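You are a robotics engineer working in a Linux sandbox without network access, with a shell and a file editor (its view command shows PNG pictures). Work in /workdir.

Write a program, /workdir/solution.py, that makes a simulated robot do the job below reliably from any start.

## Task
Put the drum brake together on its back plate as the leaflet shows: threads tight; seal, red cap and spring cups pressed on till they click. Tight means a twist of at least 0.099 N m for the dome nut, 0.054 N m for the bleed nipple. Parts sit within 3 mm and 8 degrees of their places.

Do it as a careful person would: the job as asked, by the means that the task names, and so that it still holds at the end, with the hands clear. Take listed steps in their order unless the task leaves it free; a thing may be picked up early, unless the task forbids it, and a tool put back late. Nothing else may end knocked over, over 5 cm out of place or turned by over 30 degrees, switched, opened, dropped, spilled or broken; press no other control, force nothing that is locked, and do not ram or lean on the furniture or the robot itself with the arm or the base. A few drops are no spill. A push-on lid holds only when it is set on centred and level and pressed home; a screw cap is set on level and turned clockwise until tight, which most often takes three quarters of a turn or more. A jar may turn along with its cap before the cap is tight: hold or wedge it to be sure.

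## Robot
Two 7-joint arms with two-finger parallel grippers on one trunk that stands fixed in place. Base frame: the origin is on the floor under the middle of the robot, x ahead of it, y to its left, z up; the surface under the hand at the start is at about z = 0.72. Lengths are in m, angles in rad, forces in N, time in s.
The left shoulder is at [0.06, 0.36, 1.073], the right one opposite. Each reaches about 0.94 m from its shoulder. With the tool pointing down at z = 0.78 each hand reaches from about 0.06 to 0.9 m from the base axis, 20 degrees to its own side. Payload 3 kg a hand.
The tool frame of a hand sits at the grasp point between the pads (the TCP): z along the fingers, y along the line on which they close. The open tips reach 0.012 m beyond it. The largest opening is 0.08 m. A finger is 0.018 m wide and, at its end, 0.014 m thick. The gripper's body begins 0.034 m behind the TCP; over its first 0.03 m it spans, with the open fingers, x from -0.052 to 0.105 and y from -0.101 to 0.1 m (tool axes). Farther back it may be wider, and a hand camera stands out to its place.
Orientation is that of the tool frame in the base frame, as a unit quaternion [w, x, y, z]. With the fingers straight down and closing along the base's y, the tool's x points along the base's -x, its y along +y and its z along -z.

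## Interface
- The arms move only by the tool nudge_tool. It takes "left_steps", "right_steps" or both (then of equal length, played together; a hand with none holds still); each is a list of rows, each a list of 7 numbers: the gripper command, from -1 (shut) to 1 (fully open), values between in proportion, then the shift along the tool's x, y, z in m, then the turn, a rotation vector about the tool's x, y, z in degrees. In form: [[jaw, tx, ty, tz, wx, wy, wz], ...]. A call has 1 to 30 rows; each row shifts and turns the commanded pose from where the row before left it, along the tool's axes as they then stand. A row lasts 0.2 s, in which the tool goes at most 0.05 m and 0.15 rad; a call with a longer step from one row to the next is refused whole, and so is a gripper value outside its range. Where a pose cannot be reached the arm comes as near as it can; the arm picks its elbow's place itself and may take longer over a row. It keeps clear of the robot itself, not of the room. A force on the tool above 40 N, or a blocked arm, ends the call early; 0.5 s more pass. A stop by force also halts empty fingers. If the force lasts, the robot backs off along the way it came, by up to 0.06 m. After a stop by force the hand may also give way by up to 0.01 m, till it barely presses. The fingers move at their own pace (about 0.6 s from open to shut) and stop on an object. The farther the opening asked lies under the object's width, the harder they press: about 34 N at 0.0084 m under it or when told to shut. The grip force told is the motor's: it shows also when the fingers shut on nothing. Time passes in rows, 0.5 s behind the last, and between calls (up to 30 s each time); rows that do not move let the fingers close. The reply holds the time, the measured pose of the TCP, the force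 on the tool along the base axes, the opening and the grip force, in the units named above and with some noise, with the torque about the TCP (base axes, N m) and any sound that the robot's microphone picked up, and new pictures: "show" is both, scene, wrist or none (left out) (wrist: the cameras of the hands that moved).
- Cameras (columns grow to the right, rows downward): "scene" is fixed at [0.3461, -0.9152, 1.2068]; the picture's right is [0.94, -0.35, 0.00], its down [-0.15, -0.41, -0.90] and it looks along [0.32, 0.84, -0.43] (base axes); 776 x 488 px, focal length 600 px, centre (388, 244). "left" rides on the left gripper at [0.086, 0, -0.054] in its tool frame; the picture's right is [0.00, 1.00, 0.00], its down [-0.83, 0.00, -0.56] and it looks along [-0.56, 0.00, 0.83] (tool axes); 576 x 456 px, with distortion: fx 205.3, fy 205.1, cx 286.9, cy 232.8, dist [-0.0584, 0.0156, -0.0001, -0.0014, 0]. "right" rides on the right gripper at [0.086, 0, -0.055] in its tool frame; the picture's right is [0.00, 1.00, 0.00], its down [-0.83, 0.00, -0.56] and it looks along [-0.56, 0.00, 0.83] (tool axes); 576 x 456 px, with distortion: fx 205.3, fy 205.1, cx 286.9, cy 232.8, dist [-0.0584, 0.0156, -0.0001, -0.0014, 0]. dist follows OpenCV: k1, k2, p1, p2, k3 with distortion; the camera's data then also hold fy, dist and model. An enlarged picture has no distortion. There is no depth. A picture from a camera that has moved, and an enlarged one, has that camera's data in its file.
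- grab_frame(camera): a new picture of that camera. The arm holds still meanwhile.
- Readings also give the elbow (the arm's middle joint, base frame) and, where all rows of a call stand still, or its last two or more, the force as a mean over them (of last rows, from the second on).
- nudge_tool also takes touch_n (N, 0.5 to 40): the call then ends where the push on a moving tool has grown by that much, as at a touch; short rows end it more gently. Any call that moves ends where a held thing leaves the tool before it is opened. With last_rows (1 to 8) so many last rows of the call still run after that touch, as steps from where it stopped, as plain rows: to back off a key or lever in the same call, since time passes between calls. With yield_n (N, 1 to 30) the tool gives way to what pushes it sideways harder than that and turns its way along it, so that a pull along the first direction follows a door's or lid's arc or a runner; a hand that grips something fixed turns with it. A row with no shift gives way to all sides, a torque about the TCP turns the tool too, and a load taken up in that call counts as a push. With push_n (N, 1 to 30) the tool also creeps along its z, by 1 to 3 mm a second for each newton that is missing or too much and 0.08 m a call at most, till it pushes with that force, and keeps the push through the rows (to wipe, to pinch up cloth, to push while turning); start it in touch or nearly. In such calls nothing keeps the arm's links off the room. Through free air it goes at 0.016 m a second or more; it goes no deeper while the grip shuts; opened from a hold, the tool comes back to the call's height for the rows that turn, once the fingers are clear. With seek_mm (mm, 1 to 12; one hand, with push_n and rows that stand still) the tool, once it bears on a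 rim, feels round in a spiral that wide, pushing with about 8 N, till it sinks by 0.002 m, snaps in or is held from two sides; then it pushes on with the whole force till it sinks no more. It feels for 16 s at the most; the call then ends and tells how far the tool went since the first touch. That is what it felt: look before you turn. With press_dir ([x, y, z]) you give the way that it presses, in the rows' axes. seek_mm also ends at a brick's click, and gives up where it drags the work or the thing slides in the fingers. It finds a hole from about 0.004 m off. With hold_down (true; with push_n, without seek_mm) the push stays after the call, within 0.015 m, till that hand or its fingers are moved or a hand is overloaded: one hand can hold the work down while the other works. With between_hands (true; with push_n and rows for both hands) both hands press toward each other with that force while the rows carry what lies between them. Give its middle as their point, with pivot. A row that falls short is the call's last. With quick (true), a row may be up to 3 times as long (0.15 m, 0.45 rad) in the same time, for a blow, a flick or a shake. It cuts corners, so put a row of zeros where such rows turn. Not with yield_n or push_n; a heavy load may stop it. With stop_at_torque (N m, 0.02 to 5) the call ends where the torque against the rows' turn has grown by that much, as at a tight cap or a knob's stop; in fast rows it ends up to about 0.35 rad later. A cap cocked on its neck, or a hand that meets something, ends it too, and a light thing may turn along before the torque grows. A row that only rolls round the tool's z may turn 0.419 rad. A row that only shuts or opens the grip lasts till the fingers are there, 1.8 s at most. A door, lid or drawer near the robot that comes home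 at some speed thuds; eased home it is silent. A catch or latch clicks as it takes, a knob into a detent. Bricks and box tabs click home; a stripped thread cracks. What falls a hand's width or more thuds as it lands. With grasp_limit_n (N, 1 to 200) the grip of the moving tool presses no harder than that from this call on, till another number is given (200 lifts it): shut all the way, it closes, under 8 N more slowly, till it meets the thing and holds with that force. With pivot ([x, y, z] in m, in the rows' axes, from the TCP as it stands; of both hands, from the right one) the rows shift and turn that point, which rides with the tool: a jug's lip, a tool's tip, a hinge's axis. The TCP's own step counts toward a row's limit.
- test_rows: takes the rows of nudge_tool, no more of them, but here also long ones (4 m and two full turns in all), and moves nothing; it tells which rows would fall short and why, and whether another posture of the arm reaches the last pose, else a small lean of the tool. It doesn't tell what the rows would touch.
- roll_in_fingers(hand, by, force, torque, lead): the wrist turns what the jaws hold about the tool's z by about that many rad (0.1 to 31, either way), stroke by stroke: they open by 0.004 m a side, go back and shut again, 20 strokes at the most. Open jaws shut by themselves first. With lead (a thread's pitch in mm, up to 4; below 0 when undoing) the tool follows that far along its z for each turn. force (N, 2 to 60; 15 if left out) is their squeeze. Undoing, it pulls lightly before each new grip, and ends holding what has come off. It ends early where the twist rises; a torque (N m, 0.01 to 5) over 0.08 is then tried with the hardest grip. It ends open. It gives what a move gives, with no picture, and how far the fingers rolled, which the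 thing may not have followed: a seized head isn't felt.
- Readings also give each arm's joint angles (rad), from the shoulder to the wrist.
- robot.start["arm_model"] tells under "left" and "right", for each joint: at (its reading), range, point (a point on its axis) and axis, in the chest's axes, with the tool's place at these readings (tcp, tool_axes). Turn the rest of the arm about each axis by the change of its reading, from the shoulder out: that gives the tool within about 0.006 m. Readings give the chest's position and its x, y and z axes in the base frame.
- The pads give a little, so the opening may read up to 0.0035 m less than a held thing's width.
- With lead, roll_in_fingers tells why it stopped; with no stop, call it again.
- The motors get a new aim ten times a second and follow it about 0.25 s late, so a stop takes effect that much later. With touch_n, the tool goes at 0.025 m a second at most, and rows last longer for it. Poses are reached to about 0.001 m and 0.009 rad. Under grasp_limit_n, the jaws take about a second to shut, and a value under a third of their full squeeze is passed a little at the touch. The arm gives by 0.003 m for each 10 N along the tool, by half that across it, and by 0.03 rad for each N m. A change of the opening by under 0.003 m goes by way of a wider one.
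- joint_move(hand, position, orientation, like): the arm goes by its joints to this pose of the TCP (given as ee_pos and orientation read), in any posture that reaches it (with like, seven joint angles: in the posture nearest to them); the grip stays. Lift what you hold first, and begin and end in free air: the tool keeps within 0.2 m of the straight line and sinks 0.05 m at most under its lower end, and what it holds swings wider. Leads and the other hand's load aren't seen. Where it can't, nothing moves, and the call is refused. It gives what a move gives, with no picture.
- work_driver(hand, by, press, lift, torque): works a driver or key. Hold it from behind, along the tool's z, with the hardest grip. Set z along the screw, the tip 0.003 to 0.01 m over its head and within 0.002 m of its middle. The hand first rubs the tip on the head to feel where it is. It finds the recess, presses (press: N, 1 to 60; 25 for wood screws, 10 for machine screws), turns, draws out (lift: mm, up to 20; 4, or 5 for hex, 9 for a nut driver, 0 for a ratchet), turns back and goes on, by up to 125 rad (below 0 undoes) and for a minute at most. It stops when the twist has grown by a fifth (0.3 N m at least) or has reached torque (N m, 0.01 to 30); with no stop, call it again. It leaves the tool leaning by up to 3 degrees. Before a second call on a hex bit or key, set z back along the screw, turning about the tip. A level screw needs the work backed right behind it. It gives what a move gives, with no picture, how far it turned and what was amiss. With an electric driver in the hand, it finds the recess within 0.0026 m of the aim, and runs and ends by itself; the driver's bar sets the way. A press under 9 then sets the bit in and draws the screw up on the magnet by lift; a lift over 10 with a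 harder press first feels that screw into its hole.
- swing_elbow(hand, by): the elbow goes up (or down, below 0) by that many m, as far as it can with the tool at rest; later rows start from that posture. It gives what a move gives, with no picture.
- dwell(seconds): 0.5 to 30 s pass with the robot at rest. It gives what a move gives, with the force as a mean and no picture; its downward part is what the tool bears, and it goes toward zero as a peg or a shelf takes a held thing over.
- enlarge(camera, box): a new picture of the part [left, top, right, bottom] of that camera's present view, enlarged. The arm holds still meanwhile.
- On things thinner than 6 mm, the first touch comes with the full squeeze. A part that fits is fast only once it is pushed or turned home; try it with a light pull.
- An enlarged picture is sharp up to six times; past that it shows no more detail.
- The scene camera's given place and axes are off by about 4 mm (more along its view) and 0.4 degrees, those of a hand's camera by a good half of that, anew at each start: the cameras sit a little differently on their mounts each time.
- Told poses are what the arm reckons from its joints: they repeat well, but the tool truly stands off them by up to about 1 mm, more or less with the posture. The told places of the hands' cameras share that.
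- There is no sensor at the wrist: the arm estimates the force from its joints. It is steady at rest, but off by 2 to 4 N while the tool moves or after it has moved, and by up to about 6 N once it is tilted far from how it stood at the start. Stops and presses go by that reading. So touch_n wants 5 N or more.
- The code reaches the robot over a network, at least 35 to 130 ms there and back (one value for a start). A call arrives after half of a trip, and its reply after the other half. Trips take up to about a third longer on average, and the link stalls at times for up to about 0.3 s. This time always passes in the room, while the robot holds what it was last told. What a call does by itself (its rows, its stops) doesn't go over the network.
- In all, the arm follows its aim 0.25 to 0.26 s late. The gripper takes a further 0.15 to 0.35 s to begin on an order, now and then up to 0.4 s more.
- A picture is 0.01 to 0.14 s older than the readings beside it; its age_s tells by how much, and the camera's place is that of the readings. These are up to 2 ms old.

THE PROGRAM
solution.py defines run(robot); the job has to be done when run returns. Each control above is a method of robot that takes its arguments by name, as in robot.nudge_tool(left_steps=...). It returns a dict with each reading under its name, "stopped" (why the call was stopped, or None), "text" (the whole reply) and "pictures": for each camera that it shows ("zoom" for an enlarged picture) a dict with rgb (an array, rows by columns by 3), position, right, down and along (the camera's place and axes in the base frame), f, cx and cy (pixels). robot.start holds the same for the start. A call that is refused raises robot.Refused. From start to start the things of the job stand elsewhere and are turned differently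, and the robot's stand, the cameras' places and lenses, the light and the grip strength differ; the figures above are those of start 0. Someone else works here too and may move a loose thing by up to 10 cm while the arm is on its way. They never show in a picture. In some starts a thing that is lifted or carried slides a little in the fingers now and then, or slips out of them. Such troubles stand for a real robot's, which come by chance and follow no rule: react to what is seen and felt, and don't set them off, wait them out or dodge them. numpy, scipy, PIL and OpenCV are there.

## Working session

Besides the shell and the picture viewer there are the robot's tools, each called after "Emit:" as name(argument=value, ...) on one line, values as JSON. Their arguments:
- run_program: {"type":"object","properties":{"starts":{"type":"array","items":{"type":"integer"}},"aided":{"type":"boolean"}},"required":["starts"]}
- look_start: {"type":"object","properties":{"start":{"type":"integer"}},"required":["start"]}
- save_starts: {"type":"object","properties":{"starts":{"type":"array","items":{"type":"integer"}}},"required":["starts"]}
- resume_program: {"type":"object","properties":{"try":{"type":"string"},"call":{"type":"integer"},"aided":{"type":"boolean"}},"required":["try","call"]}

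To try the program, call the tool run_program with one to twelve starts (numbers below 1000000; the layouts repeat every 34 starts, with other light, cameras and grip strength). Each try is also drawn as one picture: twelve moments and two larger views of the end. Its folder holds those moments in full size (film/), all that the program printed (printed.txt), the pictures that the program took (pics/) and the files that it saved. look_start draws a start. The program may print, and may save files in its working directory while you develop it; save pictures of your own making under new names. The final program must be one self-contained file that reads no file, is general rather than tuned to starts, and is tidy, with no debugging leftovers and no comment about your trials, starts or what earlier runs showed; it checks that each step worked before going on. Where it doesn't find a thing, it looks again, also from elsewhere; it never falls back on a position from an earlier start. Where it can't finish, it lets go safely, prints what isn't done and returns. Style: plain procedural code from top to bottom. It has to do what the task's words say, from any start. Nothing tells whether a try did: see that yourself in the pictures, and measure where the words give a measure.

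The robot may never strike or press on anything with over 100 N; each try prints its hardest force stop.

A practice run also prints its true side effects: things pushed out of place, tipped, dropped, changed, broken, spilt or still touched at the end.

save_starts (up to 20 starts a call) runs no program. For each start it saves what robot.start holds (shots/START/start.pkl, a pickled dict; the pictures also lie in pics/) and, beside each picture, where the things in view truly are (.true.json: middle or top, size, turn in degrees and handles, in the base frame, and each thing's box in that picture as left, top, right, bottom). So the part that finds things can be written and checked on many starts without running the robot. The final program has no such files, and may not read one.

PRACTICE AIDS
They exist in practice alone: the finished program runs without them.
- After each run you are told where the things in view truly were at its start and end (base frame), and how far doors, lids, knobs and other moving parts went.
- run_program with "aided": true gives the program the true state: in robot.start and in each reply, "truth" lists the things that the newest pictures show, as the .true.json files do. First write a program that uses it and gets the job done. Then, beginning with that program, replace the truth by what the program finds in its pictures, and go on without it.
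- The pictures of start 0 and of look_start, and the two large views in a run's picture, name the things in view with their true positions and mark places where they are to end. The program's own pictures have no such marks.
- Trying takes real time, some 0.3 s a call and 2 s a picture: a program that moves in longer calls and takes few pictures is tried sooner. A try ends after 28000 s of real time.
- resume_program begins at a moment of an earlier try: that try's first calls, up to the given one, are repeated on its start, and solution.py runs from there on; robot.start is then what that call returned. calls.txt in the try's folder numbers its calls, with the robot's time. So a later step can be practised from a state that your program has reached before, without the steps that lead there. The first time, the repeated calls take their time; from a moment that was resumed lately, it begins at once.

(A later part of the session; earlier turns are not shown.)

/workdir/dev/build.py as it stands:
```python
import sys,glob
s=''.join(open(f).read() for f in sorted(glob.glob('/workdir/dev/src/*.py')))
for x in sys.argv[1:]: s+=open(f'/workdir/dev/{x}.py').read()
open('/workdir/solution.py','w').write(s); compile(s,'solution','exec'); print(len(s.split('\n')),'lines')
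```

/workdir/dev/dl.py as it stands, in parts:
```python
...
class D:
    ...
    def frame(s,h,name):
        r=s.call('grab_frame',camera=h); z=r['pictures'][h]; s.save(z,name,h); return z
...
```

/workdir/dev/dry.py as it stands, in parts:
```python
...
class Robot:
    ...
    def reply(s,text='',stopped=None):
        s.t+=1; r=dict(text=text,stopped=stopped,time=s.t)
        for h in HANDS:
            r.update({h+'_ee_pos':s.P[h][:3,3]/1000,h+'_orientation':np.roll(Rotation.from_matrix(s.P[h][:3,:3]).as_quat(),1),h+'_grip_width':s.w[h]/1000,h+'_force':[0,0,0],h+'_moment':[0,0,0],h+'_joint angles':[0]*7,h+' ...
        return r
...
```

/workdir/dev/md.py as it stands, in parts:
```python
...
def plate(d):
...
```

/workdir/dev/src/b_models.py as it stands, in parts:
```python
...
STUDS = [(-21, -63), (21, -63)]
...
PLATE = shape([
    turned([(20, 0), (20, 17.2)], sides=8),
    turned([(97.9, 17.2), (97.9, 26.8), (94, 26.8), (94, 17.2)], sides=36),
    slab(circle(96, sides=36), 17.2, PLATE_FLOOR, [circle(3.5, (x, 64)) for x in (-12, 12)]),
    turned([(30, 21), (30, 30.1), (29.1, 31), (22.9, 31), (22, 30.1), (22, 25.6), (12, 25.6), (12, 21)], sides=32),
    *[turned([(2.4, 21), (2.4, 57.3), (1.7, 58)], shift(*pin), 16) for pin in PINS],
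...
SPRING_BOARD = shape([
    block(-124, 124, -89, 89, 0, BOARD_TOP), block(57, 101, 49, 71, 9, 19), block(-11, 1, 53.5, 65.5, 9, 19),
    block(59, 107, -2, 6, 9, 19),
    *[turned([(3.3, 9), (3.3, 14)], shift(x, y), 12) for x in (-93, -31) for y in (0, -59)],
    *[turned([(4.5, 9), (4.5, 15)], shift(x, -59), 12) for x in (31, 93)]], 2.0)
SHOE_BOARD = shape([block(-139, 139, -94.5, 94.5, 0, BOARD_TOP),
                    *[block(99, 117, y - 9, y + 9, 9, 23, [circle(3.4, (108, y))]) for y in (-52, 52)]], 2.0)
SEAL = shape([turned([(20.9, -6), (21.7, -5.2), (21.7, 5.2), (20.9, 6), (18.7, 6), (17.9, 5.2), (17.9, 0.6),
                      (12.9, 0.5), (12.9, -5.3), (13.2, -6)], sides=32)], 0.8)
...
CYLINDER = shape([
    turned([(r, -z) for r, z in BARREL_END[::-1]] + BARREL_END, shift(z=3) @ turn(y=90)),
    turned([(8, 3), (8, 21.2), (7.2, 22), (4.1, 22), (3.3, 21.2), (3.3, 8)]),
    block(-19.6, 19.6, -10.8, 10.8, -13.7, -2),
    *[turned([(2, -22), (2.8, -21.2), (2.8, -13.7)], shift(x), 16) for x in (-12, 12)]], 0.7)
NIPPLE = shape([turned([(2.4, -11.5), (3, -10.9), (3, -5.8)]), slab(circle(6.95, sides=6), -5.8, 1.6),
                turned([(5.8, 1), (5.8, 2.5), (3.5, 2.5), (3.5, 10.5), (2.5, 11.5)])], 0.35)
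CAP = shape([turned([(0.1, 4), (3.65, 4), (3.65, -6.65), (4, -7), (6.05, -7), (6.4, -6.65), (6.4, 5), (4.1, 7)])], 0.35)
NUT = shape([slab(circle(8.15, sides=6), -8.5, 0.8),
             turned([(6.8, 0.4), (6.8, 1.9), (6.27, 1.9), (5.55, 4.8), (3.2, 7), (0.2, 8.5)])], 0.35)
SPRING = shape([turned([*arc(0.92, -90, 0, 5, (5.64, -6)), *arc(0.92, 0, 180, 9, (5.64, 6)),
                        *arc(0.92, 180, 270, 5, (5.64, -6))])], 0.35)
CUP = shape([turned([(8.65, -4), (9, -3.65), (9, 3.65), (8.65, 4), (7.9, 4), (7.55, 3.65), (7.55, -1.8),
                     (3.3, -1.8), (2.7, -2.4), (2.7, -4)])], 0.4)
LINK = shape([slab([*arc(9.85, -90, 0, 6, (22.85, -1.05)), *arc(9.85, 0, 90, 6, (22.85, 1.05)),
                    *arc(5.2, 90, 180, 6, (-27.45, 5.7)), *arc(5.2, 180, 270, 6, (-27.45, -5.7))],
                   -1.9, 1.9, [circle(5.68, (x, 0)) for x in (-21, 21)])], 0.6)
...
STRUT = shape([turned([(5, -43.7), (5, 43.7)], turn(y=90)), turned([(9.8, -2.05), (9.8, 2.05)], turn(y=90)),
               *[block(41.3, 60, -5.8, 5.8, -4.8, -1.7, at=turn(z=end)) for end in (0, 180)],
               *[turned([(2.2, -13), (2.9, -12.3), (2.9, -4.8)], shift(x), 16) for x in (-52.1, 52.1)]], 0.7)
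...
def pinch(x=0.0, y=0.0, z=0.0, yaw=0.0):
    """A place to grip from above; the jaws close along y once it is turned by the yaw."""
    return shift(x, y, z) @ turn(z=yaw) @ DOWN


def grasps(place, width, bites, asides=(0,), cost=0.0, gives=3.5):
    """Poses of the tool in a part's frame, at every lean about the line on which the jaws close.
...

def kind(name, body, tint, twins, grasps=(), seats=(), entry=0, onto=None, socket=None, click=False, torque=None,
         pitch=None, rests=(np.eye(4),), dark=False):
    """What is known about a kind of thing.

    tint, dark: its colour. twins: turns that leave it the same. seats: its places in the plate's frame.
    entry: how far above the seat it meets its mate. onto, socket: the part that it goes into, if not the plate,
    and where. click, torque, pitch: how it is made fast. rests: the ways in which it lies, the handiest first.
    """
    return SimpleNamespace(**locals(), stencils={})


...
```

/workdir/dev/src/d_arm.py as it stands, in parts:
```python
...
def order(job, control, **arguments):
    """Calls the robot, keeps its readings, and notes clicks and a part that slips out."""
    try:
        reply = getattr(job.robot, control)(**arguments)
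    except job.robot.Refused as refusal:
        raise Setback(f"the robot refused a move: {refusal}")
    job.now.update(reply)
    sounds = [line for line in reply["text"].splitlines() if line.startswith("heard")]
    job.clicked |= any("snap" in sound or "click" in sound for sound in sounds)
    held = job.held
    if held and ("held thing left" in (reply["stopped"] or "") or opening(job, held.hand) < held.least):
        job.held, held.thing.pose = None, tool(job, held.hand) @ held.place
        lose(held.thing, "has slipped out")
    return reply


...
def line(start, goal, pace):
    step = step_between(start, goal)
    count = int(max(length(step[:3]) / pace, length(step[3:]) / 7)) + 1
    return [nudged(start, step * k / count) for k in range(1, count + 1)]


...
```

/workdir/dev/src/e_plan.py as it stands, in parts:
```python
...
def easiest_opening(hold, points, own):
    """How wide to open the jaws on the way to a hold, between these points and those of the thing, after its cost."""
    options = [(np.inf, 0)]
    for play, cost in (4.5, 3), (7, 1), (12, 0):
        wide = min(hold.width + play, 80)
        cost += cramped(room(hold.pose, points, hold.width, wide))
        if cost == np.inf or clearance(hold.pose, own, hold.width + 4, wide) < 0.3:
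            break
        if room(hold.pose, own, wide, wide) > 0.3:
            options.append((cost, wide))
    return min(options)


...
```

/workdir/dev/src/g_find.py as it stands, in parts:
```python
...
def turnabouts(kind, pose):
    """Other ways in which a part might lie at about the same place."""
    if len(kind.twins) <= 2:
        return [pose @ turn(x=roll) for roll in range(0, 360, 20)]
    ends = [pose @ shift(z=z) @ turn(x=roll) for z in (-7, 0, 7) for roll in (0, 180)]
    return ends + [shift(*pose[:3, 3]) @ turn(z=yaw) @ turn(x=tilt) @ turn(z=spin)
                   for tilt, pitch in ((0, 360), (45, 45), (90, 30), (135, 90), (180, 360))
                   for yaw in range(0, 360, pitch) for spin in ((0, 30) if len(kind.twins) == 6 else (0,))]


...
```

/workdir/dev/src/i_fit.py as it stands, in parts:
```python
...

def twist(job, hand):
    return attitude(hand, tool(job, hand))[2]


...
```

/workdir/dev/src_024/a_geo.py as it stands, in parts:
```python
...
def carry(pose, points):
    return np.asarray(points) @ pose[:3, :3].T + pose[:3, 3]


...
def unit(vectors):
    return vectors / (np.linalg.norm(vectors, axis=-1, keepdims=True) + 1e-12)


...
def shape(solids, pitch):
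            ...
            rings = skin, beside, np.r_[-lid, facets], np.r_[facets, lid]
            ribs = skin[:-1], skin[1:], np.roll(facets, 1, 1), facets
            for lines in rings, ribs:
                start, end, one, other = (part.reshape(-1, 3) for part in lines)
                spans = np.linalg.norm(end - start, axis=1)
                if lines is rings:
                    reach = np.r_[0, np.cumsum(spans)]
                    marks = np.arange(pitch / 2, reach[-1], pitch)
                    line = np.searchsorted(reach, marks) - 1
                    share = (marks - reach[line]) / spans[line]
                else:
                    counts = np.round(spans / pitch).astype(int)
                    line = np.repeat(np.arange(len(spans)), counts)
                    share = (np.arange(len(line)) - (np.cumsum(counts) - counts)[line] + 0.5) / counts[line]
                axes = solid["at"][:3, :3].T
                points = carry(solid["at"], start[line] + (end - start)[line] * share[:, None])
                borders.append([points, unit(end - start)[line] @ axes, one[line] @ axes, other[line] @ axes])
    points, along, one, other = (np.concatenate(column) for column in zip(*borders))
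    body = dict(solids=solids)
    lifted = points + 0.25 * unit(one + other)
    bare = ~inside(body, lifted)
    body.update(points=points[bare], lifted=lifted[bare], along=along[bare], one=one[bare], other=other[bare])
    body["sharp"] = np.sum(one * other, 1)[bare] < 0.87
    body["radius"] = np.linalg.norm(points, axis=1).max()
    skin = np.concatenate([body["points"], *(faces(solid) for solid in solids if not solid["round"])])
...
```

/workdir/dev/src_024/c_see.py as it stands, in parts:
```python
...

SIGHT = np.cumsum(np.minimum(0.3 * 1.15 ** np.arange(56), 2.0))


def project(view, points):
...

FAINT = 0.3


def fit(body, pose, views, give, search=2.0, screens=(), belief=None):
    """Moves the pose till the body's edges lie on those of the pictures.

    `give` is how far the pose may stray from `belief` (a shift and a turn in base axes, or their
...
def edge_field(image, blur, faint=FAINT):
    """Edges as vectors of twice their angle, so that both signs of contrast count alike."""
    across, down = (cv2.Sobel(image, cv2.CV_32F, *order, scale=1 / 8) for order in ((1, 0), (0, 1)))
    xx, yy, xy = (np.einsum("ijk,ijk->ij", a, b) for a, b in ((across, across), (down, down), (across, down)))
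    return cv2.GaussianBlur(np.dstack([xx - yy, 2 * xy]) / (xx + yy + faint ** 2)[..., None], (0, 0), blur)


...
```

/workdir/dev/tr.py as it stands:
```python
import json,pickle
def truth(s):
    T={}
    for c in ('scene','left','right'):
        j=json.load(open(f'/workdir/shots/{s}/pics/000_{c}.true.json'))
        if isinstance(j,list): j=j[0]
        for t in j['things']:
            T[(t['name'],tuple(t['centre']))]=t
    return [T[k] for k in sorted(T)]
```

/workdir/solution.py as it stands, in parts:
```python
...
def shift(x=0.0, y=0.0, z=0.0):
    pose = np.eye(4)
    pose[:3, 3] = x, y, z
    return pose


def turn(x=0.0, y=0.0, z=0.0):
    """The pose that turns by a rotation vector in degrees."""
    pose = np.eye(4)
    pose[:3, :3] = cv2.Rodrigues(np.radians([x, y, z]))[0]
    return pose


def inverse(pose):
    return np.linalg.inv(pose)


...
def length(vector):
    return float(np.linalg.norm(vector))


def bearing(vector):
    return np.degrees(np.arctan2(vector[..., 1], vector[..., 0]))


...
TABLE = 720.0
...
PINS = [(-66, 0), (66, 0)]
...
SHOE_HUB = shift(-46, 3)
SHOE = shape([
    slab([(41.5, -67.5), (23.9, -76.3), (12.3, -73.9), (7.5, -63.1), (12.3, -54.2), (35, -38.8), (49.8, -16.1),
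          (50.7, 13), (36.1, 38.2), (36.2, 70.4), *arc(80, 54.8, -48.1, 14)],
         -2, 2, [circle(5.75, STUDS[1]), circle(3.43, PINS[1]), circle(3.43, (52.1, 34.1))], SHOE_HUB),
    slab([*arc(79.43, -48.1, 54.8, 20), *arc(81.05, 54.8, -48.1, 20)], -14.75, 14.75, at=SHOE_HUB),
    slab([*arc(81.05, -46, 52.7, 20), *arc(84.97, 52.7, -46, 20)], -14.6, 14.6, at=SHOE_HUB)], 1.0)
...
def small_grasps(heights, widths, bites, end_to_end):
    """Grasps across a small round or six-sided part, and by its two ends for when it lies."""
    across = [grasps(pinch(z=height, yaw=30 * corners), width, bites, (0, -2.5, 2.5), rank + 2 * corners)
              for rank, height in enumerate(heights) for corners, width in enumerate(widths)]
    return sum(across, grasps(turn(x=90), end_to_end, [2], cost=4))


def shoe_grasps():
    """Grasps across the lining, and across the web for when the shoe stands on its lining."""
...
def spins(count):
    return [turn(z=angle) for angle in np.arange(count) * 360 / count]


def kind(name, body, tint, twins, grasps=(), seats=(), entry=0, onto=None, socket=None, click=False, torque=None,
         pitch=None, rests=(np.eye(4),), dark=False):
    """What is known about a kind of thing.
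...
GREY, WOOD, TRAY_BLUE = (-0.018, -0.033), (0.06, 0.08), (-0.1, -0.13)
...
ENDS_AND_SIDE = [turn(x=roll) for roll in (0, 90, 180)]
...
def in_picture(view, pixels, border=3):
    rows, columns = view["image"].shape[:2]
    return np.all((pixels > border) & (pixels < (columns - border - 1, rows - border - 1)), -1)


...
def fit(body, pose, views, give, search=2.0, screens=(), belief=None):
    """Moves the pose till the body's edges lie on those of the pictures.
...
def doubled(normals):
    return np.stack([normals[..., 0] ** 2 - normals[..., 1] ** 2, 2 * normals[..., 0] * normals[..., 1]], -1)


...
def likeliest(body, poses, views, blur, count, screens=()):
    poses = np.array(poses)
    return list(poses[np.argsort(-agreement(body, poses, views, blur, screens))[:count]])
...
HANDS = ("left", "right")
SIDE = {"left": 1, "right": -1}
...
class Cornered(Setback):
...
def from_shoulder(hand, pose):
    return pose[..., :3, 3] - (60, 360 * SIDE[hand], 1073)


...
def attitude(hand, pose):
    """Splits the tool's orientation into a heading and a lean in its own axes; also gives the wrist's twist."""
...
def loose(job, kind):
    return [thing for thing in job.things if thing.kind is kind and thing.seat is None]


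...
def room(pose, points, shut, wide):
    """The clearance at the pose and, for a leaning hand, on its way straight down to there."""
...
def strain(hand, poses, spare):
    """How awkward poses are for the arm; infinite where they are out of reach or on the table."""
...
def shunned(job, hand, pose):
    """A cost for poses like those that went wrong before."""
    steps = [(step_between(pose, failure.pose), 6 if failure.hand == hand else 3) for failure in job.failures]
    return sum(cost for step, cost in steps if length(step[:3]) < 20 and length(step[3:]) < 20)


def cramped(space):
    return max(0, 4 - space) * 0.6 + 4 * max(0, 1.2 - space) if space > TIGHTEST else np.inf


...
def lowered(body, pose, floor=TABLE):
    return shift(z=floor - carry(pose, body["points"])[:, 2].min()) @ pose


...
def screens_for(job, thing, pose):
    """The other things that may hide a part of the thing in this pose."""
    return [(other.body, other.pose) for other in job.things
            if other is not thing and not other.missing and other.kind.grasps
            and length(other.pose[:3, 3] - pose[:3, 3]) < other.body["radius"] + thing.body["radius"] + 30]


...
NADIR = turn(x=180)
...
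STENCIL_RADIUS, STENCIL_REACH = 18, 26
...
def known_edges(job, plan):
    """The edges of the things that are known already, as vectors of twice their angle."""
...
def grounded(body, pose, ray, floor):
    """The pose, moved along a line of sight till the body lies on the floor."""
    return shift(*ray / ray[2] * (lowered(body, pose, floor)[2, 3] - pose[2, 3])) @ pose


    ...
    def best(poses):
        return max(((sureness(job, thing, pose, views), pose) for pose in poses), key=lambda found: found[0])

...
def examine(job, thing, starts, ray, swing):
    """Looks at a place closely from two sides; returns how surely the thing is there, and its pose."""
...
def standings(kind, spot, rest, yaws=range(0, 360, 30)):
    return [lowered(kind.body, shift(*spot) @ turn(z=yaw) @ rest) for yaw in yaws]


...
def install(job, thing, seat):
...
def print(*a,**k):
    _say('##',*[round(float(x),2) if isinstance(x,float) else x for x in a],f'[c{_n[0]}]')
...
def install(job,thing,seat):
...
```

```bash
cd /workdir/dev; cat > ed.py <<'EOF'
def sub(path, old, new):
    path='/workdir/dev/src/'+path+'.py' if '.' not in path else path
    s=open(path).read(); assert s.count(old)==1,(path,old,s.count(old)); open(path,'w').write(s.replace(old,new))
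EOF
python3 - <<'EOF'
from ed import sub
sub('a_geo','from functools import partial\n','''"""Puts a drum brake together on its back plate, in the order of the leaflet.

The hand cameras map the table, and a model of each part is fitted to close views of it. Each part is then picked up,
lined up over its seat by sight, set on, and pressed till it clicks or turned till it is tight. Every step is checked;
after a setback the things that may have moved are looked for again and the step is repeated.

Lengths are in mm, angles in degrees, and poses are 4 x 4 matrices in the base frame.
"""
from functools import partial
''')
sub('b_models','''         small_grasps([1, 3.5], [13], [4, 2.3], 14), [shift(*pin, 45.4) for pin in PINS], 19.6, rests=ENDS_AND_SIDE[:2]),''',
'''         small_grasps([1, 3.5], [13], [4, 2.3], 14), [shift(*pin, 45.4) for pin in PINS], 19.6,
         rests=ENDS_AND_SIDE[:2]),''')
sub('b_models','''    kind("brake shoe", SHOE, GREY, spins(1),
         shoe_grasps(), [shift(z=36.4) @ turn(y=side) @ inverse(SHOE_HUB) for side in (0, 180)], 24.2,
''','''    kind("brake shoe", SHOE, GREY, spins(1), shoe_grasps(),
         [shift(z=36.4) @ turn(y=side) @ inverse(SHOE_HUB) for side in (0, 180)], 24.2,
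''')
sub('c_see','''        scores -= np.sum(np.sum(field[row, column] * doubled(along), 2) * in_picture(view, pixels), 1) / (len(seen) + 10)
''','''        matches = -np.sum(field[row, column] * doubled(along), 2) * in_picture(view, pixels)
        scores += matches.sum(1) / (len(seen) + 10)
''')
sub('f_watch','''    starts = [thing.pose] + [pose for family in families for pose in likeliest(thing.body, family, views, 0.7, 2, screens)]
    fits = [fit(thing.body, pose, views, give, 1.5, screens) for pose in starts]
''','''    starts = [pose for family in families for pose in likeliest(thing.body, family, views, 0.7, 2, screens)]
    fits = [fit(thing.body, pose, views, give, 1.5, screens) for pose in (thing.pose, *starts)]
''')
sub('g_find','''OUTSKIRTS = [(x, side * y) for side in (1, -1) for x, y in ((810, 640), (620, 640), (430, 640), (250, 520), (250, 310), (250, 100))]
''','''OUTSKIRTS = [(x, side * y) for side in (1, -1)
             for x, y in ((810, 640), (620, 640), (430, 640), (250, 520), (250, 310), (250, 100))]
''')
sub('g_find','''    view = dict(pose=shift(*eye) @ NADIR, f=(eye[2] - point[2]) * scale, centre=0, image=np.zeros((size, size), np.uint8))
''','''    canvas = np.zeros((size, size), np.uint8)
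    view = dict(pose=shift(*eye) @ NADIR, f=(eye[2] - point[2]) * scale, centre=0, image=canvas)
''')
sub('g_find','''    small, known = (cv2.resize(layer, (fine, fine), interpolation=cv2.INTER_AREA) for layer in (rgb, known_edges(job, plan)))
''','''    small, known = shrunk(rgb, fine), shrunk(known_edges(job, plan), fine)
''')
sub('g_find','''def padded(layer, size):
    layer = cv2.resize(layer.astype(np.float32), (size, size), interpolation=cv2.INTER_AREA)
    return np.pad(cv2.GaussianBlur(layer, (0, 0), 0.6), STENCIL_REACH)
''','''def shrunk(picture, size):
    return cv2.resize(picture, (size, size), interpolation=cv2.INTER_AREA)


def padded(layer, size):
    return np.pad(cv2.GaussianBlur(shrunk(layer.astype(np.float32), size), (0, 0), 0.6), STENCIL_REACH)
''')
sub('g_find','''    whole, bare = (fit(thing.body, pose, views, [0.01] * 6, 0.3, screens)[1] for screens in ((), screens_for(job, thing, pose)))
''','''    whole, bare = (fit(thing.body, pose, views, [0.01] * 6, 0.3, screens)[1]
                   for screens in ((), screens_for(job, thing, pose)))
''')
sub('g_find','''        flipped = best(fit(body, pose @ turn(x=180) @ shift(z=z), views, [3, 3, 3, 8, 8, 8], 1.3)[0] for z in (-2, 0, 2))
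''','''        flipped = best(fit(body, pose @ turn(x=180) @ shift(z=z), views, FREELY, 1.3)[0] for z in (-2, 0, 2))
''')
sub('g_find','''        give = [3, 3, 3, 8, 8, 8] if thing.kind.seats''','''        give = FREELY if thing.kind.seats''')
sub('g_find','''views, [3, 3, 3, 8, 8, 8], 2 * blur - 0.3)''','''views, FREELY, 2 * blur - 0.3)''')
sub('g_find','''MAP_SIZE = 690
''','''FREELY = [3, 3, 3, 8, 8, 8]
MAP_SIZE = 690
''')
sub('g_find','''    hand = min(HANDS, key=lambda hand: max(length(from_shoulder(hand, shift(*point))[:2]), 700) - 20 * (hand == job.busy))
    outward = bearing(from_shoulder(hand, shift(*point))) - swing * SIDE[hand]
''','''    reach = {hand: from_shoulder(hand, shift(*point))[:2] for hand in HANDS}
    hand = min(HANDS, key=lambda hand: max(length(reach[hand]), 700) - 20 * (hand == job.busy))
    outward = bearing(reach[hand]) - swing * SIDE[hand]
''')
sub('g_find','''    under = (np.linalg.norm(points[:, :2] - thing.pose[:2, 3], axis=1) < thing.body["radius"]) & (points[:, 2] < lowest + 1)
    return [lowered(thing.body, thing.pose, floor) for floor in np.arange(points[under, 2].max(initial=TABLE), TABLE - 3, -6)]
''','''    near = np.linalg.norm(points[:, :2] - thing.pose[:2, 3], axis=1) < thing.body["radius"]
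    highest = points[near & (points[:, 2] < lowest + 1), 2].max(initial=TABLE)
    return [lowered(thing.body, thing.pose, floor) for floor in np.arange(highest, TABLE - 3, -6)]
''')
sub('g_find','''                starts = [lead.pose for lead in group[:3]] + [grounded(body, lead.pose, lead.ray, lead.floor) for lead in group]
                sure, pose = examine(job, thing, starts, group[0].ray, swing)
''','''                resting = [grounded(body, lead.pose, lead.ray, lead.floor) for lead in group]
                sure, pose = examine(job, thing, [lead.pose for lead in group[:3]] + resting, group[0].ray, swing)
''')
sub('h_handle','''    costs = [strain(hand, pose, 8) + shunned(job, hand, pose)
             + sum(cramped(room(shift(*spot, -1) @ pose, points, width, width)) for spot in ((0, 0), way)) for pose in poses]
''','''    costs = [strain(hand, pose, 8) + shunned(job, hand, pose)
             + sum(cramped(room(shift(*spot, -1) @ pose, points, width, width)) for spot in ((0, 0), way))
             for pose in poses]
''')
sub('h_handle','''    """Poses for letting go of a part at this spot; a stout one may be left tipped toward its present rest, to fall over."""''',
'''    """Poses for letting go of a part at this spot; a stout one may be left tipped, to settle on the new rest."""''')
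sub('h_handle','''    return [pose @ twin for tilt in tilts for pose in standings(kind, spot, turn(*axis * tilt) @ kind.rests[index], yaws)
            for twin in kind.twins[::2 if len(kind.twins) > 6 else 1]]
''','''    poses = [pose for tilt in tilts for pose in standings(kind, spot, turn(*axis * tilt) @ kind.rests[index], yaws)]
    return [pose @ twin for pose in poses for twin in kind.twins[::2 if len(kind.twins) > 6 else 1]]
''')
sub('i_fit','''    """Turns the gripped hexagon as far as the wrist goes; tells whether it is so tight that it forces the jaws apart."""''',
'''    """Turns the gripped hexagon as far as the wrist goes; tells whether it is so tight as to force the jaws apart."""''')
sub('i_fit','''    start = min((upright @ twin @ grasp.pose for twin in kind.twins), key=lambda pose: abs(attitude(hand, pose)[2] - 100))
''','''    starts = [upright @ twin @ grasp.pose for twin in kind.twins]
    start = min(starts, key=lambda pose: abs(attitude(hand, pose)[2] - 100))
''')
sub('k_run','''    """Fits the loose part of this kind that is nearest to the seat, and for a shoe rather one that lies the right way up."""
    goal = job.plate.pose @ seat
    facing = 1000 * seat[2, 2] * (kind.body is SHOE)
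    install(job, min(loose(job, kind), key=lambda thing: length((thing.pose - goal)[:3, 3]) - facing * thing.pose[2, 2]), seat)
''','''    """Fits the nearest loose part of this kind to the seat; of the shoes, rather one that lies the right way up."""
    goal = job.plate.pose @ seat
    facing = 1000 * seat[2, 2] * (kind.body is SHOE)
    thing = min(loose(job, kind), key=lambda thing: length((thing.pose - goal)[:3, 3]) - facing * thing.pose[2, 2])
    install(job, thing, seat)
''')
sub('d_arm','# ---------------------------------------------------------------- arms and cameras\n','\n# ---------------------------------------------------------------- arms and cameras\n')
EOF
awk 'length>120{print FILENAME":"FNR": "length": "$0}' src/*.py; python3 build.py; python3 -m pyflakes ../solution.py 2>&1 | head; python3 -m pycodestyle --max-line-length=120 ../solution.py 2>&1| head; grep -n -B3 -A1 '^# ------' ../solution.py
```

```text
1893 lines
python3.13: No module named pyflakes
python3.13: No module named pycodestyle
15-from scipy.spatial import cKDTree
16-from scipy.spatial.transform import Rotation
17-
18:# ---------------------------------------------------------------- poses
19-
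--
72-    return np.degrees(np.arccos(np.clip(unit(a) @ unit(b), -1, 1)))
73-
74-
75:# ---------------------------------------------------------------- solids
76-
--
179-        within[near] |= solid["raster"][row, np.minimum(column, solid["raster"].shape[1] - 1)]
180-    return within
181-
182:# ---------------------------------------------------------------- the parts
183-
--
352-
353-# The order in which things are looked for: the large and plain ones first, as they explain away false leads.
354-SEARCH_ORDER = [BACK_PLATE, *BOARDS[::-1], *(STEPS[index] for index in (4, 5, 7, 1, 0, 8, 3, 9, 6, 2))]
355:# ---------------------------------------------------------------- fitting shapes to pictures
356-
--
501-    poses = np.array(poses)
502-    return list(poses[np.argsort(-agreement(body, poses, views, blur, screens))[:count]])
503-
504:# ---------------------------------------------------------------- arms and cameras
505-
--
738-    return met > 0.4
739-
740-
741:# ---------------------------------------------------------------- choosing grips
742-
--
881-                least, best = cost, hold
882-    return least, best
883-
884:# ---------------------------------------------------------------- checking where things are
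885-
--
1040-    if met < SURE or not on_seat(job, thing, seat, height):
1041-        raise Setback(f"the {thing.kind.name} is not on its seat")
1042-
1043:# ---------------------------------------------------------------- finding things
1044-
--
1414-        if thing.missing and not find(job, thing, tiles if thing.kind.seats else overviews):
1415-            lose(thing, "is nowhere to be seen")
1416-
1417:# ---------------------------------------------------------------- picking up and setting down
1418-
--
1629-            draw_out(job, thing)
1630-    lose(thing, "does not come to lie handily")
1631-
1632:# ---------------------------------------------------------------- fitting a part
1633-
--
1768-        check_seat(job, thing, seat, SEATED)
1769-    thing.seat = inverse(job.plate.pose) @ thing.pose
1770-
1771:# ---------------------------------------------------------------- the job
1772-
```

```bash
cd /workdir/dev; cat > build.py <<'EOF'
import sys,glob
s='\n\n\n'.join(open(f).read().strip('\n') for f in sorted(glob.glob('/workdir/dev/src/*.py')))+'\n'
for x in sys.argv[1:]: s+=open(f'/workdir/dev/{x}.py').read()
open('/workdir/solution.py','w').write(s); compile(s,'solution','exec'); print(len(s.split('\n')),'lines')
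EOF
cat > lint.py <<'EOF'
import ast,re,collections,builtins,symtable
s=open('/workdir/solution.py').read(); s=s.split('# ======== dev hook')[0]; T=ast.parse(s)
loads=collections.Counter(n.id for n in ast.walk(T) if isinstance(n,ast.Name) and isinstance(n.ctx,ast.Load))
top=set()
for n in T.body:
    names=[n.name] if isinstance(n,(ast.FunctionDef,ast.ClassDef)) else [x.id for t in getattr(n,'targets',[]) for x in ast.walk(t) if isinstance(x,ast.Name)] if isinstance(n,ast.Assign) else [(a.asname or a.name) for a in n.names] if isinstance(n,(ast.Import,ast.ImportFrom)) else []
    for a in names:
        if a in top: print('twice',a)
        top.add(a)
        if not loads[a] and a!='run': print('unused',a)
def walk(t):
    for y in t.get_symbols():
        if y.is_global() and y.is_referenced() and y.get_name() not in top and not hasattr(builtins,y.get_name()): print('undefined',y.get_name(),t.get_name())
    for c in t.get_children(): walk(c)
walk(symtable.symtable(s,'s','exec'))
for f in ast.walk(T):
    if isinstance(f,ast.FunctionDef) and f.name!='kind':
        L={n.id for n in ast.walk(f) if isinstance(n,ast.Name) and isinstance(n.ctx,ast.Load)}
        St={n.id for n in ast.walk(f) if isinstance(n,ast.Name) and isinstance(n.ctx,ast.Store)}|{a.arg for a in f.args.args}
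        if St-L-{'_'}: print('unused in',f.name,St-L-{'_'})
        if St&top: print('shadows in',f.name,St&top)
for i,l in enumerate(s.split('\n'),1):
    if len(l)>120 or l!=l.rstrip(): print('line',i)
EOF
python3 build.py; python3 lint.py; cat d0.txt d1.txt | wc -l
```

```text
1902 lines
undefined x top
undefined pin top
undefined stud top
undefined y top
undefined r top
undefined z top
undefined end top
undefined side top
undefined solid top
undefined box top
undefined corner top
undefined spin top
undefined row top
shadows in shape {'line'}
shadows in edge_field {'order'}
shadows in order {'line'}
shadows in attitude {'twist'}
shadows in loose {'kind'}
shadows in strain {'twist'}
shadows in reachable_grasps {'kind'}
shadows in easiest_opening {'play'}
shadows in nearest_rest {'kind'}
shadows in at_rest {'kind'}
shadows in settled {'kind'}
shadows in mates {'kind'}
shadows in seat_pose {'kind'}
shadows in map_layers {'kind'}
shadows in lying_poses {'kind'}
shadows in leads_in {'kind'}
shadows in is_known {'kind'}
shadows in shortlist {'kind'}
shadows in turnabouts {'kind', 'roll'}
shadows in best_fit {'kind'}
shadows in standings {'kind'}
shadows in ways_to_leave {'kind'}
shadows in restand {'kind'}
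shadows in seat_goals {'kind'}
shadows in line_up {'kind'}
shadows in set_on {'kind'}
shadows in stroke {'kind'}
shadows in screw_in {'kind'}
shadows in install {'kind'}
shadows in fit_part {'kind'}
shadows in run {'kind'}
13
```

```bash
cd /workdir/dev; python3 - <<'EOF'
from ed import sub
s=open('src/b_models.py').read()
a=s.index('def kind(name')
new='''def new_kind(name, body, tint, twins, grasps=(), seats=(), entry=0, onto=None, socket=None, click=False, torque=None,
             pitch=None, rests=(np.eye(4),), dark=False):
    """What is known about a kind of thing.

    tint, dark: its colour. twins: turns that leave it the same. seats: its places in the plate's frame.
    entry: how far above the seat it meets its mate. onto, socket: the part that it goes into, if not the plate,
    and where. click, torque, pitch: how it is made fast. rests: the ways in which it lies, the handiest first.
    """
    return SimpleNamespace(**locals(), stencils={})


GREY, WOOD, TRAY_BLUE = (-0.018, -0.033), (0.06, 0.08), (-0.1, -0.13)
ROUND = spins(24)
ENDS_AND_SIDE = [turn(x=roll) for roll in (0, 90, 180)]

BACK_PLATE = new_kind("back plate", PLATE, GREY, spins(1),
                      [grasp for spin in ROUND for grasp in grasps(spin @ pinch(z=26), 60, [3])])
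BOARDS = [new_kind("spring board", SPRING_BOARD, WOOD, spins(1)), new_kind("shoe board", SHOE_BOARD, WOOD, spins(1))]

# The parts, in the order of the leaflet.
STEPS = [
    new_kind("hub seal", SEAL, (0.3, 0.045), ROUND,
             grasps(pinch(0, 19.2, 4.6), 4.8, [3]) + grasps(pinch(), 42, [2.5, 1], (0, -2.5, 2.5), 14, gives=26)
             + grasps(shift(y=16) @ turn(x=90), 12, [2], cost=14, gives=9),
             seats=[shift(z=32.3)], entry=4.8, click=True, rests=ENDS_AND_SIDE),
    new_kind("wheel cylinder", CYLINDER, GREY, spins(2),
             grasps(pinch(z=3), 26, [7, 4]) + grasps(pinch(z=3, yaw=90), 68, [6, 3], cost=3),
             seats=[shift(0, 64, 35.5)], entry=8.3, rests=[turn(x=roll) for roll in (0, 83)], dark=True),
    new_kind("bleed nipple", NIPPLE, (0.01, 0.005), spins(6), small_grasps([-1.5, 0.5], [12, 13.9], [2.8, 1.5], 23),
             seats=[shift(0, 64, 64.1)], entry=4.9, onto=CYLINDER, socket=(0, 0, 22), torque=0.054, pitch=0.7,
             rests=ENDS_AND_SIDE[:2], dark=True),
    new_kind("dust cap", CAP, (0.48, 0), ROUND, small_grasps([0, 2.5], [12.8], [5, 3.5, 2], 14),
             seats=[shift(0, 64, 73.5)], entry=9, onto=CYLINDER, socket=(0, 0, 22), click=True, rests=ENDS_AND_SIDE),
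    new_kind("brake shoe", SHOE, GREY, spins(1), shoe_grasps(),
             seats=[shift(z=36.4) @ turn(y=side) @ inverse(SHOE_HUB) for side in (0, 180)], entry=24.2,
             rests=[turn(y=roll) for roll in (0, 90, 180)]),
    new_kind("anchor link", LINK, GREY, [np.eye(4), turn(x=180)],
             grasps(pinch(), 22, [4, 1.2, 0.5]) + grasps(pinch(yaw=180), 22, [4, 1.2, 0.5]),
             seats=[shift(0, -63, 40.5)], entry=10),
    new_kind("dome nut", NUT, (0.08, 0.2), spins(6), small_grasps([-3.5, -1], [14, 16.3], [3.5, 2], 17),
             seats=[shift(*stud, 50.8) for stud in STUDS], entry=6.1, torque=0.099, pitch=1.0, rests=ENDS_AND_SIDE[:2]),
    new_kind("adjuster strut", STRUT, (0.06, 0.19), spins(2), grasps(pinch(yaw=90), 4, [-5.5]),
             seats=[shift(0, 34.1, 43.2)], entry=8.2, onto=SHOE, socket=carry(SHOE_HUB, (52.1, 34.1, 0)),
             rests=[turn(x=roll) for roll in (0, 50, 100, 140, 180)]),
    new_kind("steady spring", SPRING, (-0.09, -0.27), [spin @ turn(y=end) for spin in ROUND for end in (0, 180)],
             small_grasps([1, 3.5], [13], [4, 2.3], 14),
             seats=[shift(*pin, 45.4) for pin in PINS], entry=19.6, rests=ENDS_AND_SIDE[:2]),
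    new_kind("spring cup", CUP, GREY, ROUND, small_grasps([0], [18], [3, 1.8], 8),
             seats=[shift(*pin, 56) for pin in PINS], entry=6, click=True, rests=ENDS_AND_SIDE)]

# The order in which things are looked for: the large and plain ones first, as they explain away false leads.
SEARCH_ORDER = [BACK_PLATE, *BOARDS, *(STEPS[index] for index in (4, 5, 7, 1, 0, 8, 3, 9, 6, 2))]
'''
import shutil; shutil.copy('src/b_models.py','/tmp/b_old.py')
open('src/b_models.py','w').write(s[:a]+new)
sub('a_geo','''                    line = np.searchsorted(reach, marks) - 1
                    share = (marks - reach[line]) / spans[line]
''','''                    which = np.searchsorted(reach, marks) - 1
                    share = (marks - reach[which]) / spans[which]
''')
sub('a_geo','''                    line = np.repeat(np.arange(len(spans)), counts)
                    share = (np.arange(len(line)) - (np.cumsum(counts) - counts)[line] + 0.5) / counts[line]
''','''                    which = np.repeat(np.arange(len(spans)), counts)
                    share = (np.arange(len(which)) - (np.cumsum(counts) - counts)[which] + 0.5) / counts[which]
''')
sub('a_geo','''start[line] + (end - start)[line] * share[:, None])
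                borders.append([points, unit(end - start)[line] @ axes, one[line] @ axes, other[line] @ axes])''','''start[which] + (end - start)[which] * share[:, None])
                borders.append([points, unit(end - start)[which] @ axes, one[which] @ axes, other[which] @ axes])''')
sub('c_see','*order, scale=1 / 8) for order in','*way, scale=1 / 8) for way in')
sub('d_arm','''[line for line in reply["text"].splitlines() if line.startswith("heard")]''','''[entry for entry in reply["text"].splitlines() if entry.startswith("heard")]''')
sub('e_plan','for play, cost in (4.5, 3), (7, 1), (12, 0):\n        wide = min(hold.width + play, 80)','for margin, cost in (4.5, 3), (7, 1), (12, 0):\n        wide = min(hold.width + margin, 80)')
sub('g_find','[pose @ turn(x=roll) for roll in range(0, 360, 20)]','[pose @ turn(x=angle) for angle in range(0, 360, 20)]')
sub('g_find','turn(x=roll) for z in (-7, 0, 7) for roll in (0, 180)]','turn(x=angle) for z in (-7, 0, 7) for angle in (0, 180)]')
s=open('src/i_fit.py').read(); s=s.replace('def twist(job','def wrist_twist(job').replace(' twist(job, hand)',' wrist_twist(job, hand)'); open('src/i_fit.py','w').write(s)
sub('c_see','SIGHT = np.cumsum(np.minimum(0.3 * 1.15 ** np.arange(56), 2.0))\n','SIGHT = np.cumsum(np.minimum(0.3 * 1.15 ** np.arange(56), 2.0))\nFAINT = 0.3\n')
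sub('c_see','\n\nFAINT = 0.3\n\n\ndef fit','\n\ndef fit')
EOF
python3 build.py; python3 lint.py | grep -v ' top$'; grep -n "twist" src/i_fit.py
python3 - <<'EOF'
import numpy as np
A={};B={}
g=open('/workdir/dev/src/a_geo.py').read()
exec(g+open('/tmp/b_old.py').read(),A); exec(g+open('/workdir/dev/src/b_models.py').read(),B)
for a,b in zip(A['SEARCH_ORDER'],B['SEARCH_ORDER']):
    for k,v in vars(a).items():
        w=getattr(b,k)
        if k in('body','onto'): ok=(v is None and w is None) or np.array_equal(v['points'],w['points'])
        elif k=='grasps': ok=len(v)==len(w) and all(np.allclose(x.pose,y.pose) and (x.cost,x.width,x.least)==(y.cost,y.width,y.least) for x,y in zip(v,w))
        else: ok=np.array_equal(v,w) if k!='stencils' else True
        if not ok: print(a.name,k)
print('same')
EOF
```

```text
1904 lines
unused in new_kind {'onto', 'seats', 'rests', 'tint', 'click', 'grasps', 'socket', 'dark', 'twins', 'name', 'entry', 'pitch', 'body', 'torque'}
shadows in new_kind {'grasps'}
63:def wrist_twist(job, hand):
81:        elif wrist_twist(job, hand) > -70:
82:            reply = roll(job, hand, wrist_twist(job, hand) + 85, 8, kind.pitch, stop_at_torque=1.6 * kind.torque)
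93:    """Turns a part that is set on its thread till it is tight, with a grip that gives way at well over that twist."""
111:        before = wrist_twist(job, hand)
117:        sunk = min(sunk + kind.pitch * (before - wrist_twist(job, hand)) / 360, to_go)
118:        roll(job, hand, -60 * max(round((100 - wrist_twist(job, hand)) / 60), 1), 15)
same
```

```bash
cd /workdir/dev; python3 build.py hook; sleep 500; cat d0.txt d1.txt | cut -c1-200; ps aux | grep -v grep | grep -c 'b[ds].py'
```

```text
2032 lines
102 175 hub seal [494  -1 729] n1 rank 0 1.65 fl720 up[-0.1 -0.1 -1. ] top 1.65 6s | exam 0.77 [494.  -1. 729.] [-0.1 -0.1 -1. ]
102 660 brake shoe [632  50 748] n2 rank 0 2.32 fl720 up[-0.1  0.   1. ] top 2.32 68s | exam 0.74 [632.  50. 748.] [-0.1  0.   1. ]
106 174 wheel cylinder [ 273 -352  733] n2 rank 99  top 1.14 64s | n17 rank 99  top 1.09 63s
106 608 brake shoe [522  86 735] n1 rank 0 2.03 fl720 up[-0.  0.  1.] top 2.03 45s | exam 0.69 [521.  86. 734.] [-0. -0.  1.]
110 247 wheel cylinder [ 559 -121  751] n1 rank 0 2.09 fl720 up[-0. -0.  1.] top 2.09 8s | exam 0.70 [ 559. -121.  751.] [-0. -0.  1.]
110 512 dust cap [506  12 728] n1 rank 0 1.32 fl720 up[ 0.2 -0.   1. ] top 1.32 6s | exam 0.84 [505.  13. 729.] [-0.2  0.6  0.8]
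110 875 anchor link [613  58 761] n2 rank 0 2.47 fl741 up[-0.1  0.2  1. ] top 2.47 33s | n17 rank 3 2.47 fl741 up[-0.1  0.2  1. ] top 2.63 43s
110 1138 dome nut [604  55 772] n2 rank 0 1.15 fl741 up[-0.  0.  1.] top 1.15 11s | n17 rank 0 1.31 fl741 up[-0.  0.  1.] top 1.31 23s
36 456 anchor link [ 674. -238.  731.] n1 rank 0 2.65 fl720 up[0. 0. 1.] top 2.65 12s | exam 0.77 [ 674. -238.  731.] [ 0. -0.  1.]
43 189 hub seal [619.  38. 754.] n2 rank 99  top 1.04 5s | n17 rank 0 1.45 fl741 up[-0. -0.  1.] top 1.45 13s | exam 0.73 [619.  38. 754.] [0. 0. 1.]
102 426 bleed nipple [ 521 -121  726] n1 rank 0 0.96 fl720 up[ 0.  1. -0.] top 0.96 7s | exam 0.55 [ 521. -121.  726.] [ 0.  1. -0.]
102 711 brake shoe [ 628 -113  784] n2 rank 0 2.08 fl741 up[-0.9 -0.   0.4] top 2.08 89s | exam 0.72 [ 628. -113.  783.] [-0.9 -0.   0.4] | n17 rank 0 2.19 fl720 up[-0.9  0.   0.4] top 2.19 92s | exam
106 296 bleed nipple [ 515 -166  726] n1 rank 3 0.78 fl720 up[ 0.1 -0.   1. ] top 0.81 5s | exam 0.63 [ 515. -167.  726.] [-0.  1. -0.]
106 656 brake shoe [599  44 762] n2 rank 0 2.09 fl720 up[-1.   0.1  0.2] top 2.09 49s | exam 0.79 [599.  44. 763.] [-1.  -0.2 -0.2] | n17 rank 0 2.25 fl720 up[-1.  -0.2 -0.2] top 2.25 39s | exam 0.78 
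110 306 bleed nipple [667 -59 726] n1 rank 0 0.96 fl720 up[0. 1. 0.] top 0.96 5s | exam 0.57 [667. -59. 726.] [ 0.  1. -0.]
110 765 brake shoe [573 107 752] n2 rank 1 1.50 fl720 up[0.1 0.1 1. ] top 1.68 61s
110 1025 dome nut [570 -83 737] n1 rank 0 1.06 fl720 up[-0.  0.  1.] top 1.06 7s | exam 0.65 [571. -84. 738.] [-0. -0.  1.]
36 145 dome nut [ 534. -103.  727.] n1 rank 0 1.06 fl720 up[-0.  0.  1.] top 1.06 3s | exam 0.70 [ 534. -103.  727.] [ 0.  1. -0.]
43 161 hub seal [405.  28. 726.] n1 rank 0 1.58 fl720 up[-0. -0.  1.] top 1.58 6s | exam 0.79 [405.  28. 726.] [-0. -0.  1.]
43 330 wheel cylinder [ 761. -472.  735.] n2 rank 99  top 1.08 34s | n17 rank 0 2.00 fl720 up[-0.1  1.   0.1] top 2.00 69s | exam 0.67 [ 761. -472.  734.] [-0.1  1.   0.1]
2
```

```bash
cd /workdir/dev; ps aux | grep -v grep | grep 'b[ds].py'; cat d0.txt d1.txt | wc -l; ls -la h0.txt h1.txt; tail -3 ../solution.py | cut -c1-100
```

```text
20
-rw-r--r-- 1 agent agent 113 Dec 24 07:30 h0.txt
-rw-r--r-- 1 agent agent  91 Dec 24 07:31 h1.txt
            except Setback: pass
            job.things[:]=[t for t in job.things if not t.missing]
        return True
```

```bash
cd /workdir/dev; cat h0.txt h1.txt; echo; cat sv_old.txt; ps aux | grep -v grep | grep python | cut -c1-200
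```

```text
024_start37 ['cup:1'] 209s
024_start46 ['cup:1', 'nut:2', 'nut:1'] 190s
024_start106 [] 195s
022_start51 [] 190s
024_start45 [] 221s
024_start52 [] 192s
022_start48 ['nipple:1'] 194s
024_start110 [] 193s

022_start36 [] 169s
022_start43 [] 171s
022_start48 ['nipple:7'] 172s
022_start51 [] 163s
024_start102 [] 173s
024_start106 [] 174s
024_start110 [] 169s
024_start37 [] 193s
024_start40 [] 198s
024_start45 [] 179s
024_start46 ['nut:1'] 174s
024_start52 [] 174s
024_start53 [] 172s
```

```bash
cd /workdir/dev; (timeout 400 python3 bx.py 0 2 false > f0.txt 2>&1 &) ; timeout 420 python3 dry.py 102; sleep 5; wc -l f0.txt; sort -k7 f0.txt | awk '{print}' | cut -c1-110 | tail -50
```

```text
== hub seal [ 826. -261.  726.] [c152] CHAOS drop hub seal [ 9.  6. 91.] [c164] Setback: the hub seal was dropped. [c164] == hub seal [435. -30. 726.] [c171] == wheel cylinder [700. -56. 742.] [c195] == bleed nipple [ 508. -116.  732.] [c217] CHAOS drop bleed nipple [ 9. 55. 97.] [c229] Setback: the bleed nipple was dropped. [c229] == bleed nipple [480. -75. 726.] [c272] restand? bleed nipple [c272] restood False 20s [c272] == dust cap [ 708. -363.  727.] [c327] == brake shoe [609. 373. 744.] [c352] CHAOS drop brake shoe [-19.  -3. 122.] [c364] Setback: the brake shoe was dropped. [c364] == brake shoe [405. 195. 735.] [c371] == brake shoe [608. 497. 744.] [c393] CHAOS drop brake shoe [-46.  -3. 122.] [c405] Setback: the brake shoe was dropped. [c405] == brake shoe [405. 195. 735.] [c424] == anchor link [ 655. -283.  740.] [c445] == dome nut [486.  57. 729.] [c467] CHAOS drop dome nut [  -7. -124.  116.] [c477] Setback: the dome nut was dropped. [c477] == dome nut [435.  90. 728.] [c492] == dome nut [ 672. -149.  738.] [c547] CHAOS drop dome nut [ 88. -16. 116.] [c558] Setback: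 the dome nut was dropped. [c558] == dome nut [480. -75. 728.] [c565] == adjuster strut [689. 212. 733.] [c618] Setback: the adjuster strut is not on its seat. [c640] == adjuster strut [420. 180. 730.] [c654] == steady spring [ 628. -144.  736.] [c676] CHAOS drop steady spring [  1.   5. 114.] [c689] Setback: the steady spring was dropped. [c689] == steady spring [450. -30. 727.] [c735] == steady spring 
The brake is put together.
38s
7 f0.txt
ok  20:14 102 link was 0.29 now 0.31 e -1.0 7s [ 664. -336.  728.] [-0.   0.2  1. ]
ok  20:2 72 board was 0.33 now 0.32 e -1.0 3s [ 883. -277.  720.] [-0. -0.  1.]
ok  20:17 60 board was 0.39 now 0.38 e -1.0 4s [603. 242. 722.] [0. 0. 1.]
ok  20:14 239 cup was 0.29 now 0.38 e -1.0 7s [ 337. -259.  747.] [-0.2  0.9 -0.5]
ok  20:18 60 board was 0.31 now 0.39 e -1.0 4s [661. 314. 718.] [-0. -0.  1.]
BAD 20:1 224 cup was 0.59 now 0.44 e -1.0 8s [782. 126. 735.] [ 0.  1. -0.]
BAD 20:1 54 board was 0.56 now 0.58 e -1.0 4s [ 654. -201.  720.] [-0.  0.  1.]
```

```bash
cd /workdir/dev; cat bx.py | head -30; python3 - <<'EOF'
from off import *
for f in fits('020_start1')[:8]: print(f['name'],f['by'],f['ids'],round(f['met'],2),f['pose'][:3,3].round(),round(bearing(f['pose'][:3,0])))
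for f in fits('022_start35')[:8]: print(f['name'],f['by'],f['ids'],round(f['met'],2),f['pose'][:3,3].round(),round(bearing(f['pose'][:3,0])))
EOF
```

```text
"""bx.py part of : replay exams"""
from off import *
B=pickle.load(open('B.pkl','rb')); part,of=int(sys.argv[1]),int(sys.argv[2]); mode=sys.argv[3]
def mid(name,pose):
    P=carry(pose,KIND[name].body['points']); Q=KIND[name].body['points']; return [(P.min(0)+P.max(0))/2,carry(pose,(Q.min(0)+Q.max(0))/2)]
def e_(f,pose,t): return min(length(m-t) for m in mid(f['name'],pose))
def tol(f): return 3+KIND[f['name']].body['radius']/12
hard=lambda run,f,t: t is not None and (f['sure']<0.55 or e_(f,f['pose'],t)>tol(f) or f['name']=='adjuster strut' and f['sure']<0.6)
sel=[b for b in B if (hard(*b) if mode=='hard' else b[2] is not None and not hard(*b) if mode=='easy' else b[2] is None and b[1]['sure']>0.25)]
if len(sys.argv)>4: sel=sel[::int(sys.argv[4])]
for run,f,t in sel[part::of]:
    views=[load(run,i) for i in f['ids']]; job=job_at(views[0]); th=[x for x in job.things if x.kind.name==f['name'] and x.missing][0]
    t0=time.process_time(); sure,pose=best_fit(job,th,f['starts'],f['rise']+UP,views)
    e=e_(f,pose,t) if t is not None else -1
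    print('ok ' if (t is None and sure<0.43) or (t is not None and sure>0.5 and e<tol(f)) else 'BAD',run[1:3]+':'+run[9:],f['ids'][0],f['name'].split()[-1],f"was {f['sure']:.2f} now {sure:.2f} e {e:.1f} {time.process_time()-t0:.0f}s",pose[:3,3].round(),pose[2,:3].round(1),flush=True)
back plate examine [48, 50] 0.7 [701.  79. 721.] -90
back plate find [] 0.7 [701.  79. 720.] -90
spring board examine [54, 56] 0.56 [ 654. -201.  720.] -90
spring board examine [59, 61] 0.23 [ 574. -164.  718.] 1
spring board find [] 0.56 [ 654. -201.  721.] -90
shoe board examine [65, 67] 0.63 [618. 409. 721.] -83
shoe board examine [71, 73] 0.24 [ 425. -200.  723.] -179
shoe board find [] 0.63 [618. 409. 720.] -83
back plate examine [48, 50] 0.75 [700.  80. 721.] -90
back plate find [] 0 [700.  80. 720.] -90
spring board examine [54, 56] 0.59 [ 654. -201.  721.] -90
spring board find [] 0 [ 654. -201.  721.] -90
shoe board examine [60, 62] 0.8 [618. 410. 721.] -83
shoe board find [] 0 [618. 410. 720.] -83
brake shoe examine [65, 67] 0.78 [609. 373. 743.] -77
brake shoe find [] 0 [609. 373. 744.] -77
```

```bash
cd /workdir/dev; pkill -f bx.py; cat f0.txt | grep BAD; cp -r src src_027; python3 build.py hook; free -m; df -h /workdir | tail -1
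```

```text
BAD 20:1 54 board was 0.56 now 0.58 e -1.0 4s [ 654. -201.  720.] [-0.  0.  1.]
BAD 20:1 224 cup was 0.59 now 0.44 e -1.0 8s [782. 126. 735.] [ 0.  1. -0.]
BAD 20:4 54 board was 0.58 now 0.60 e -1.0 4s [ 604. -349.  720.] [0. 0. 1.]
2032 lines
               total        used        free      shared  buff/cache   available
Mem:            3984         373        3297          13         561        3611
Swap:              0           0           0
/dev/vda        252G  9.2G   72G  12% /
```

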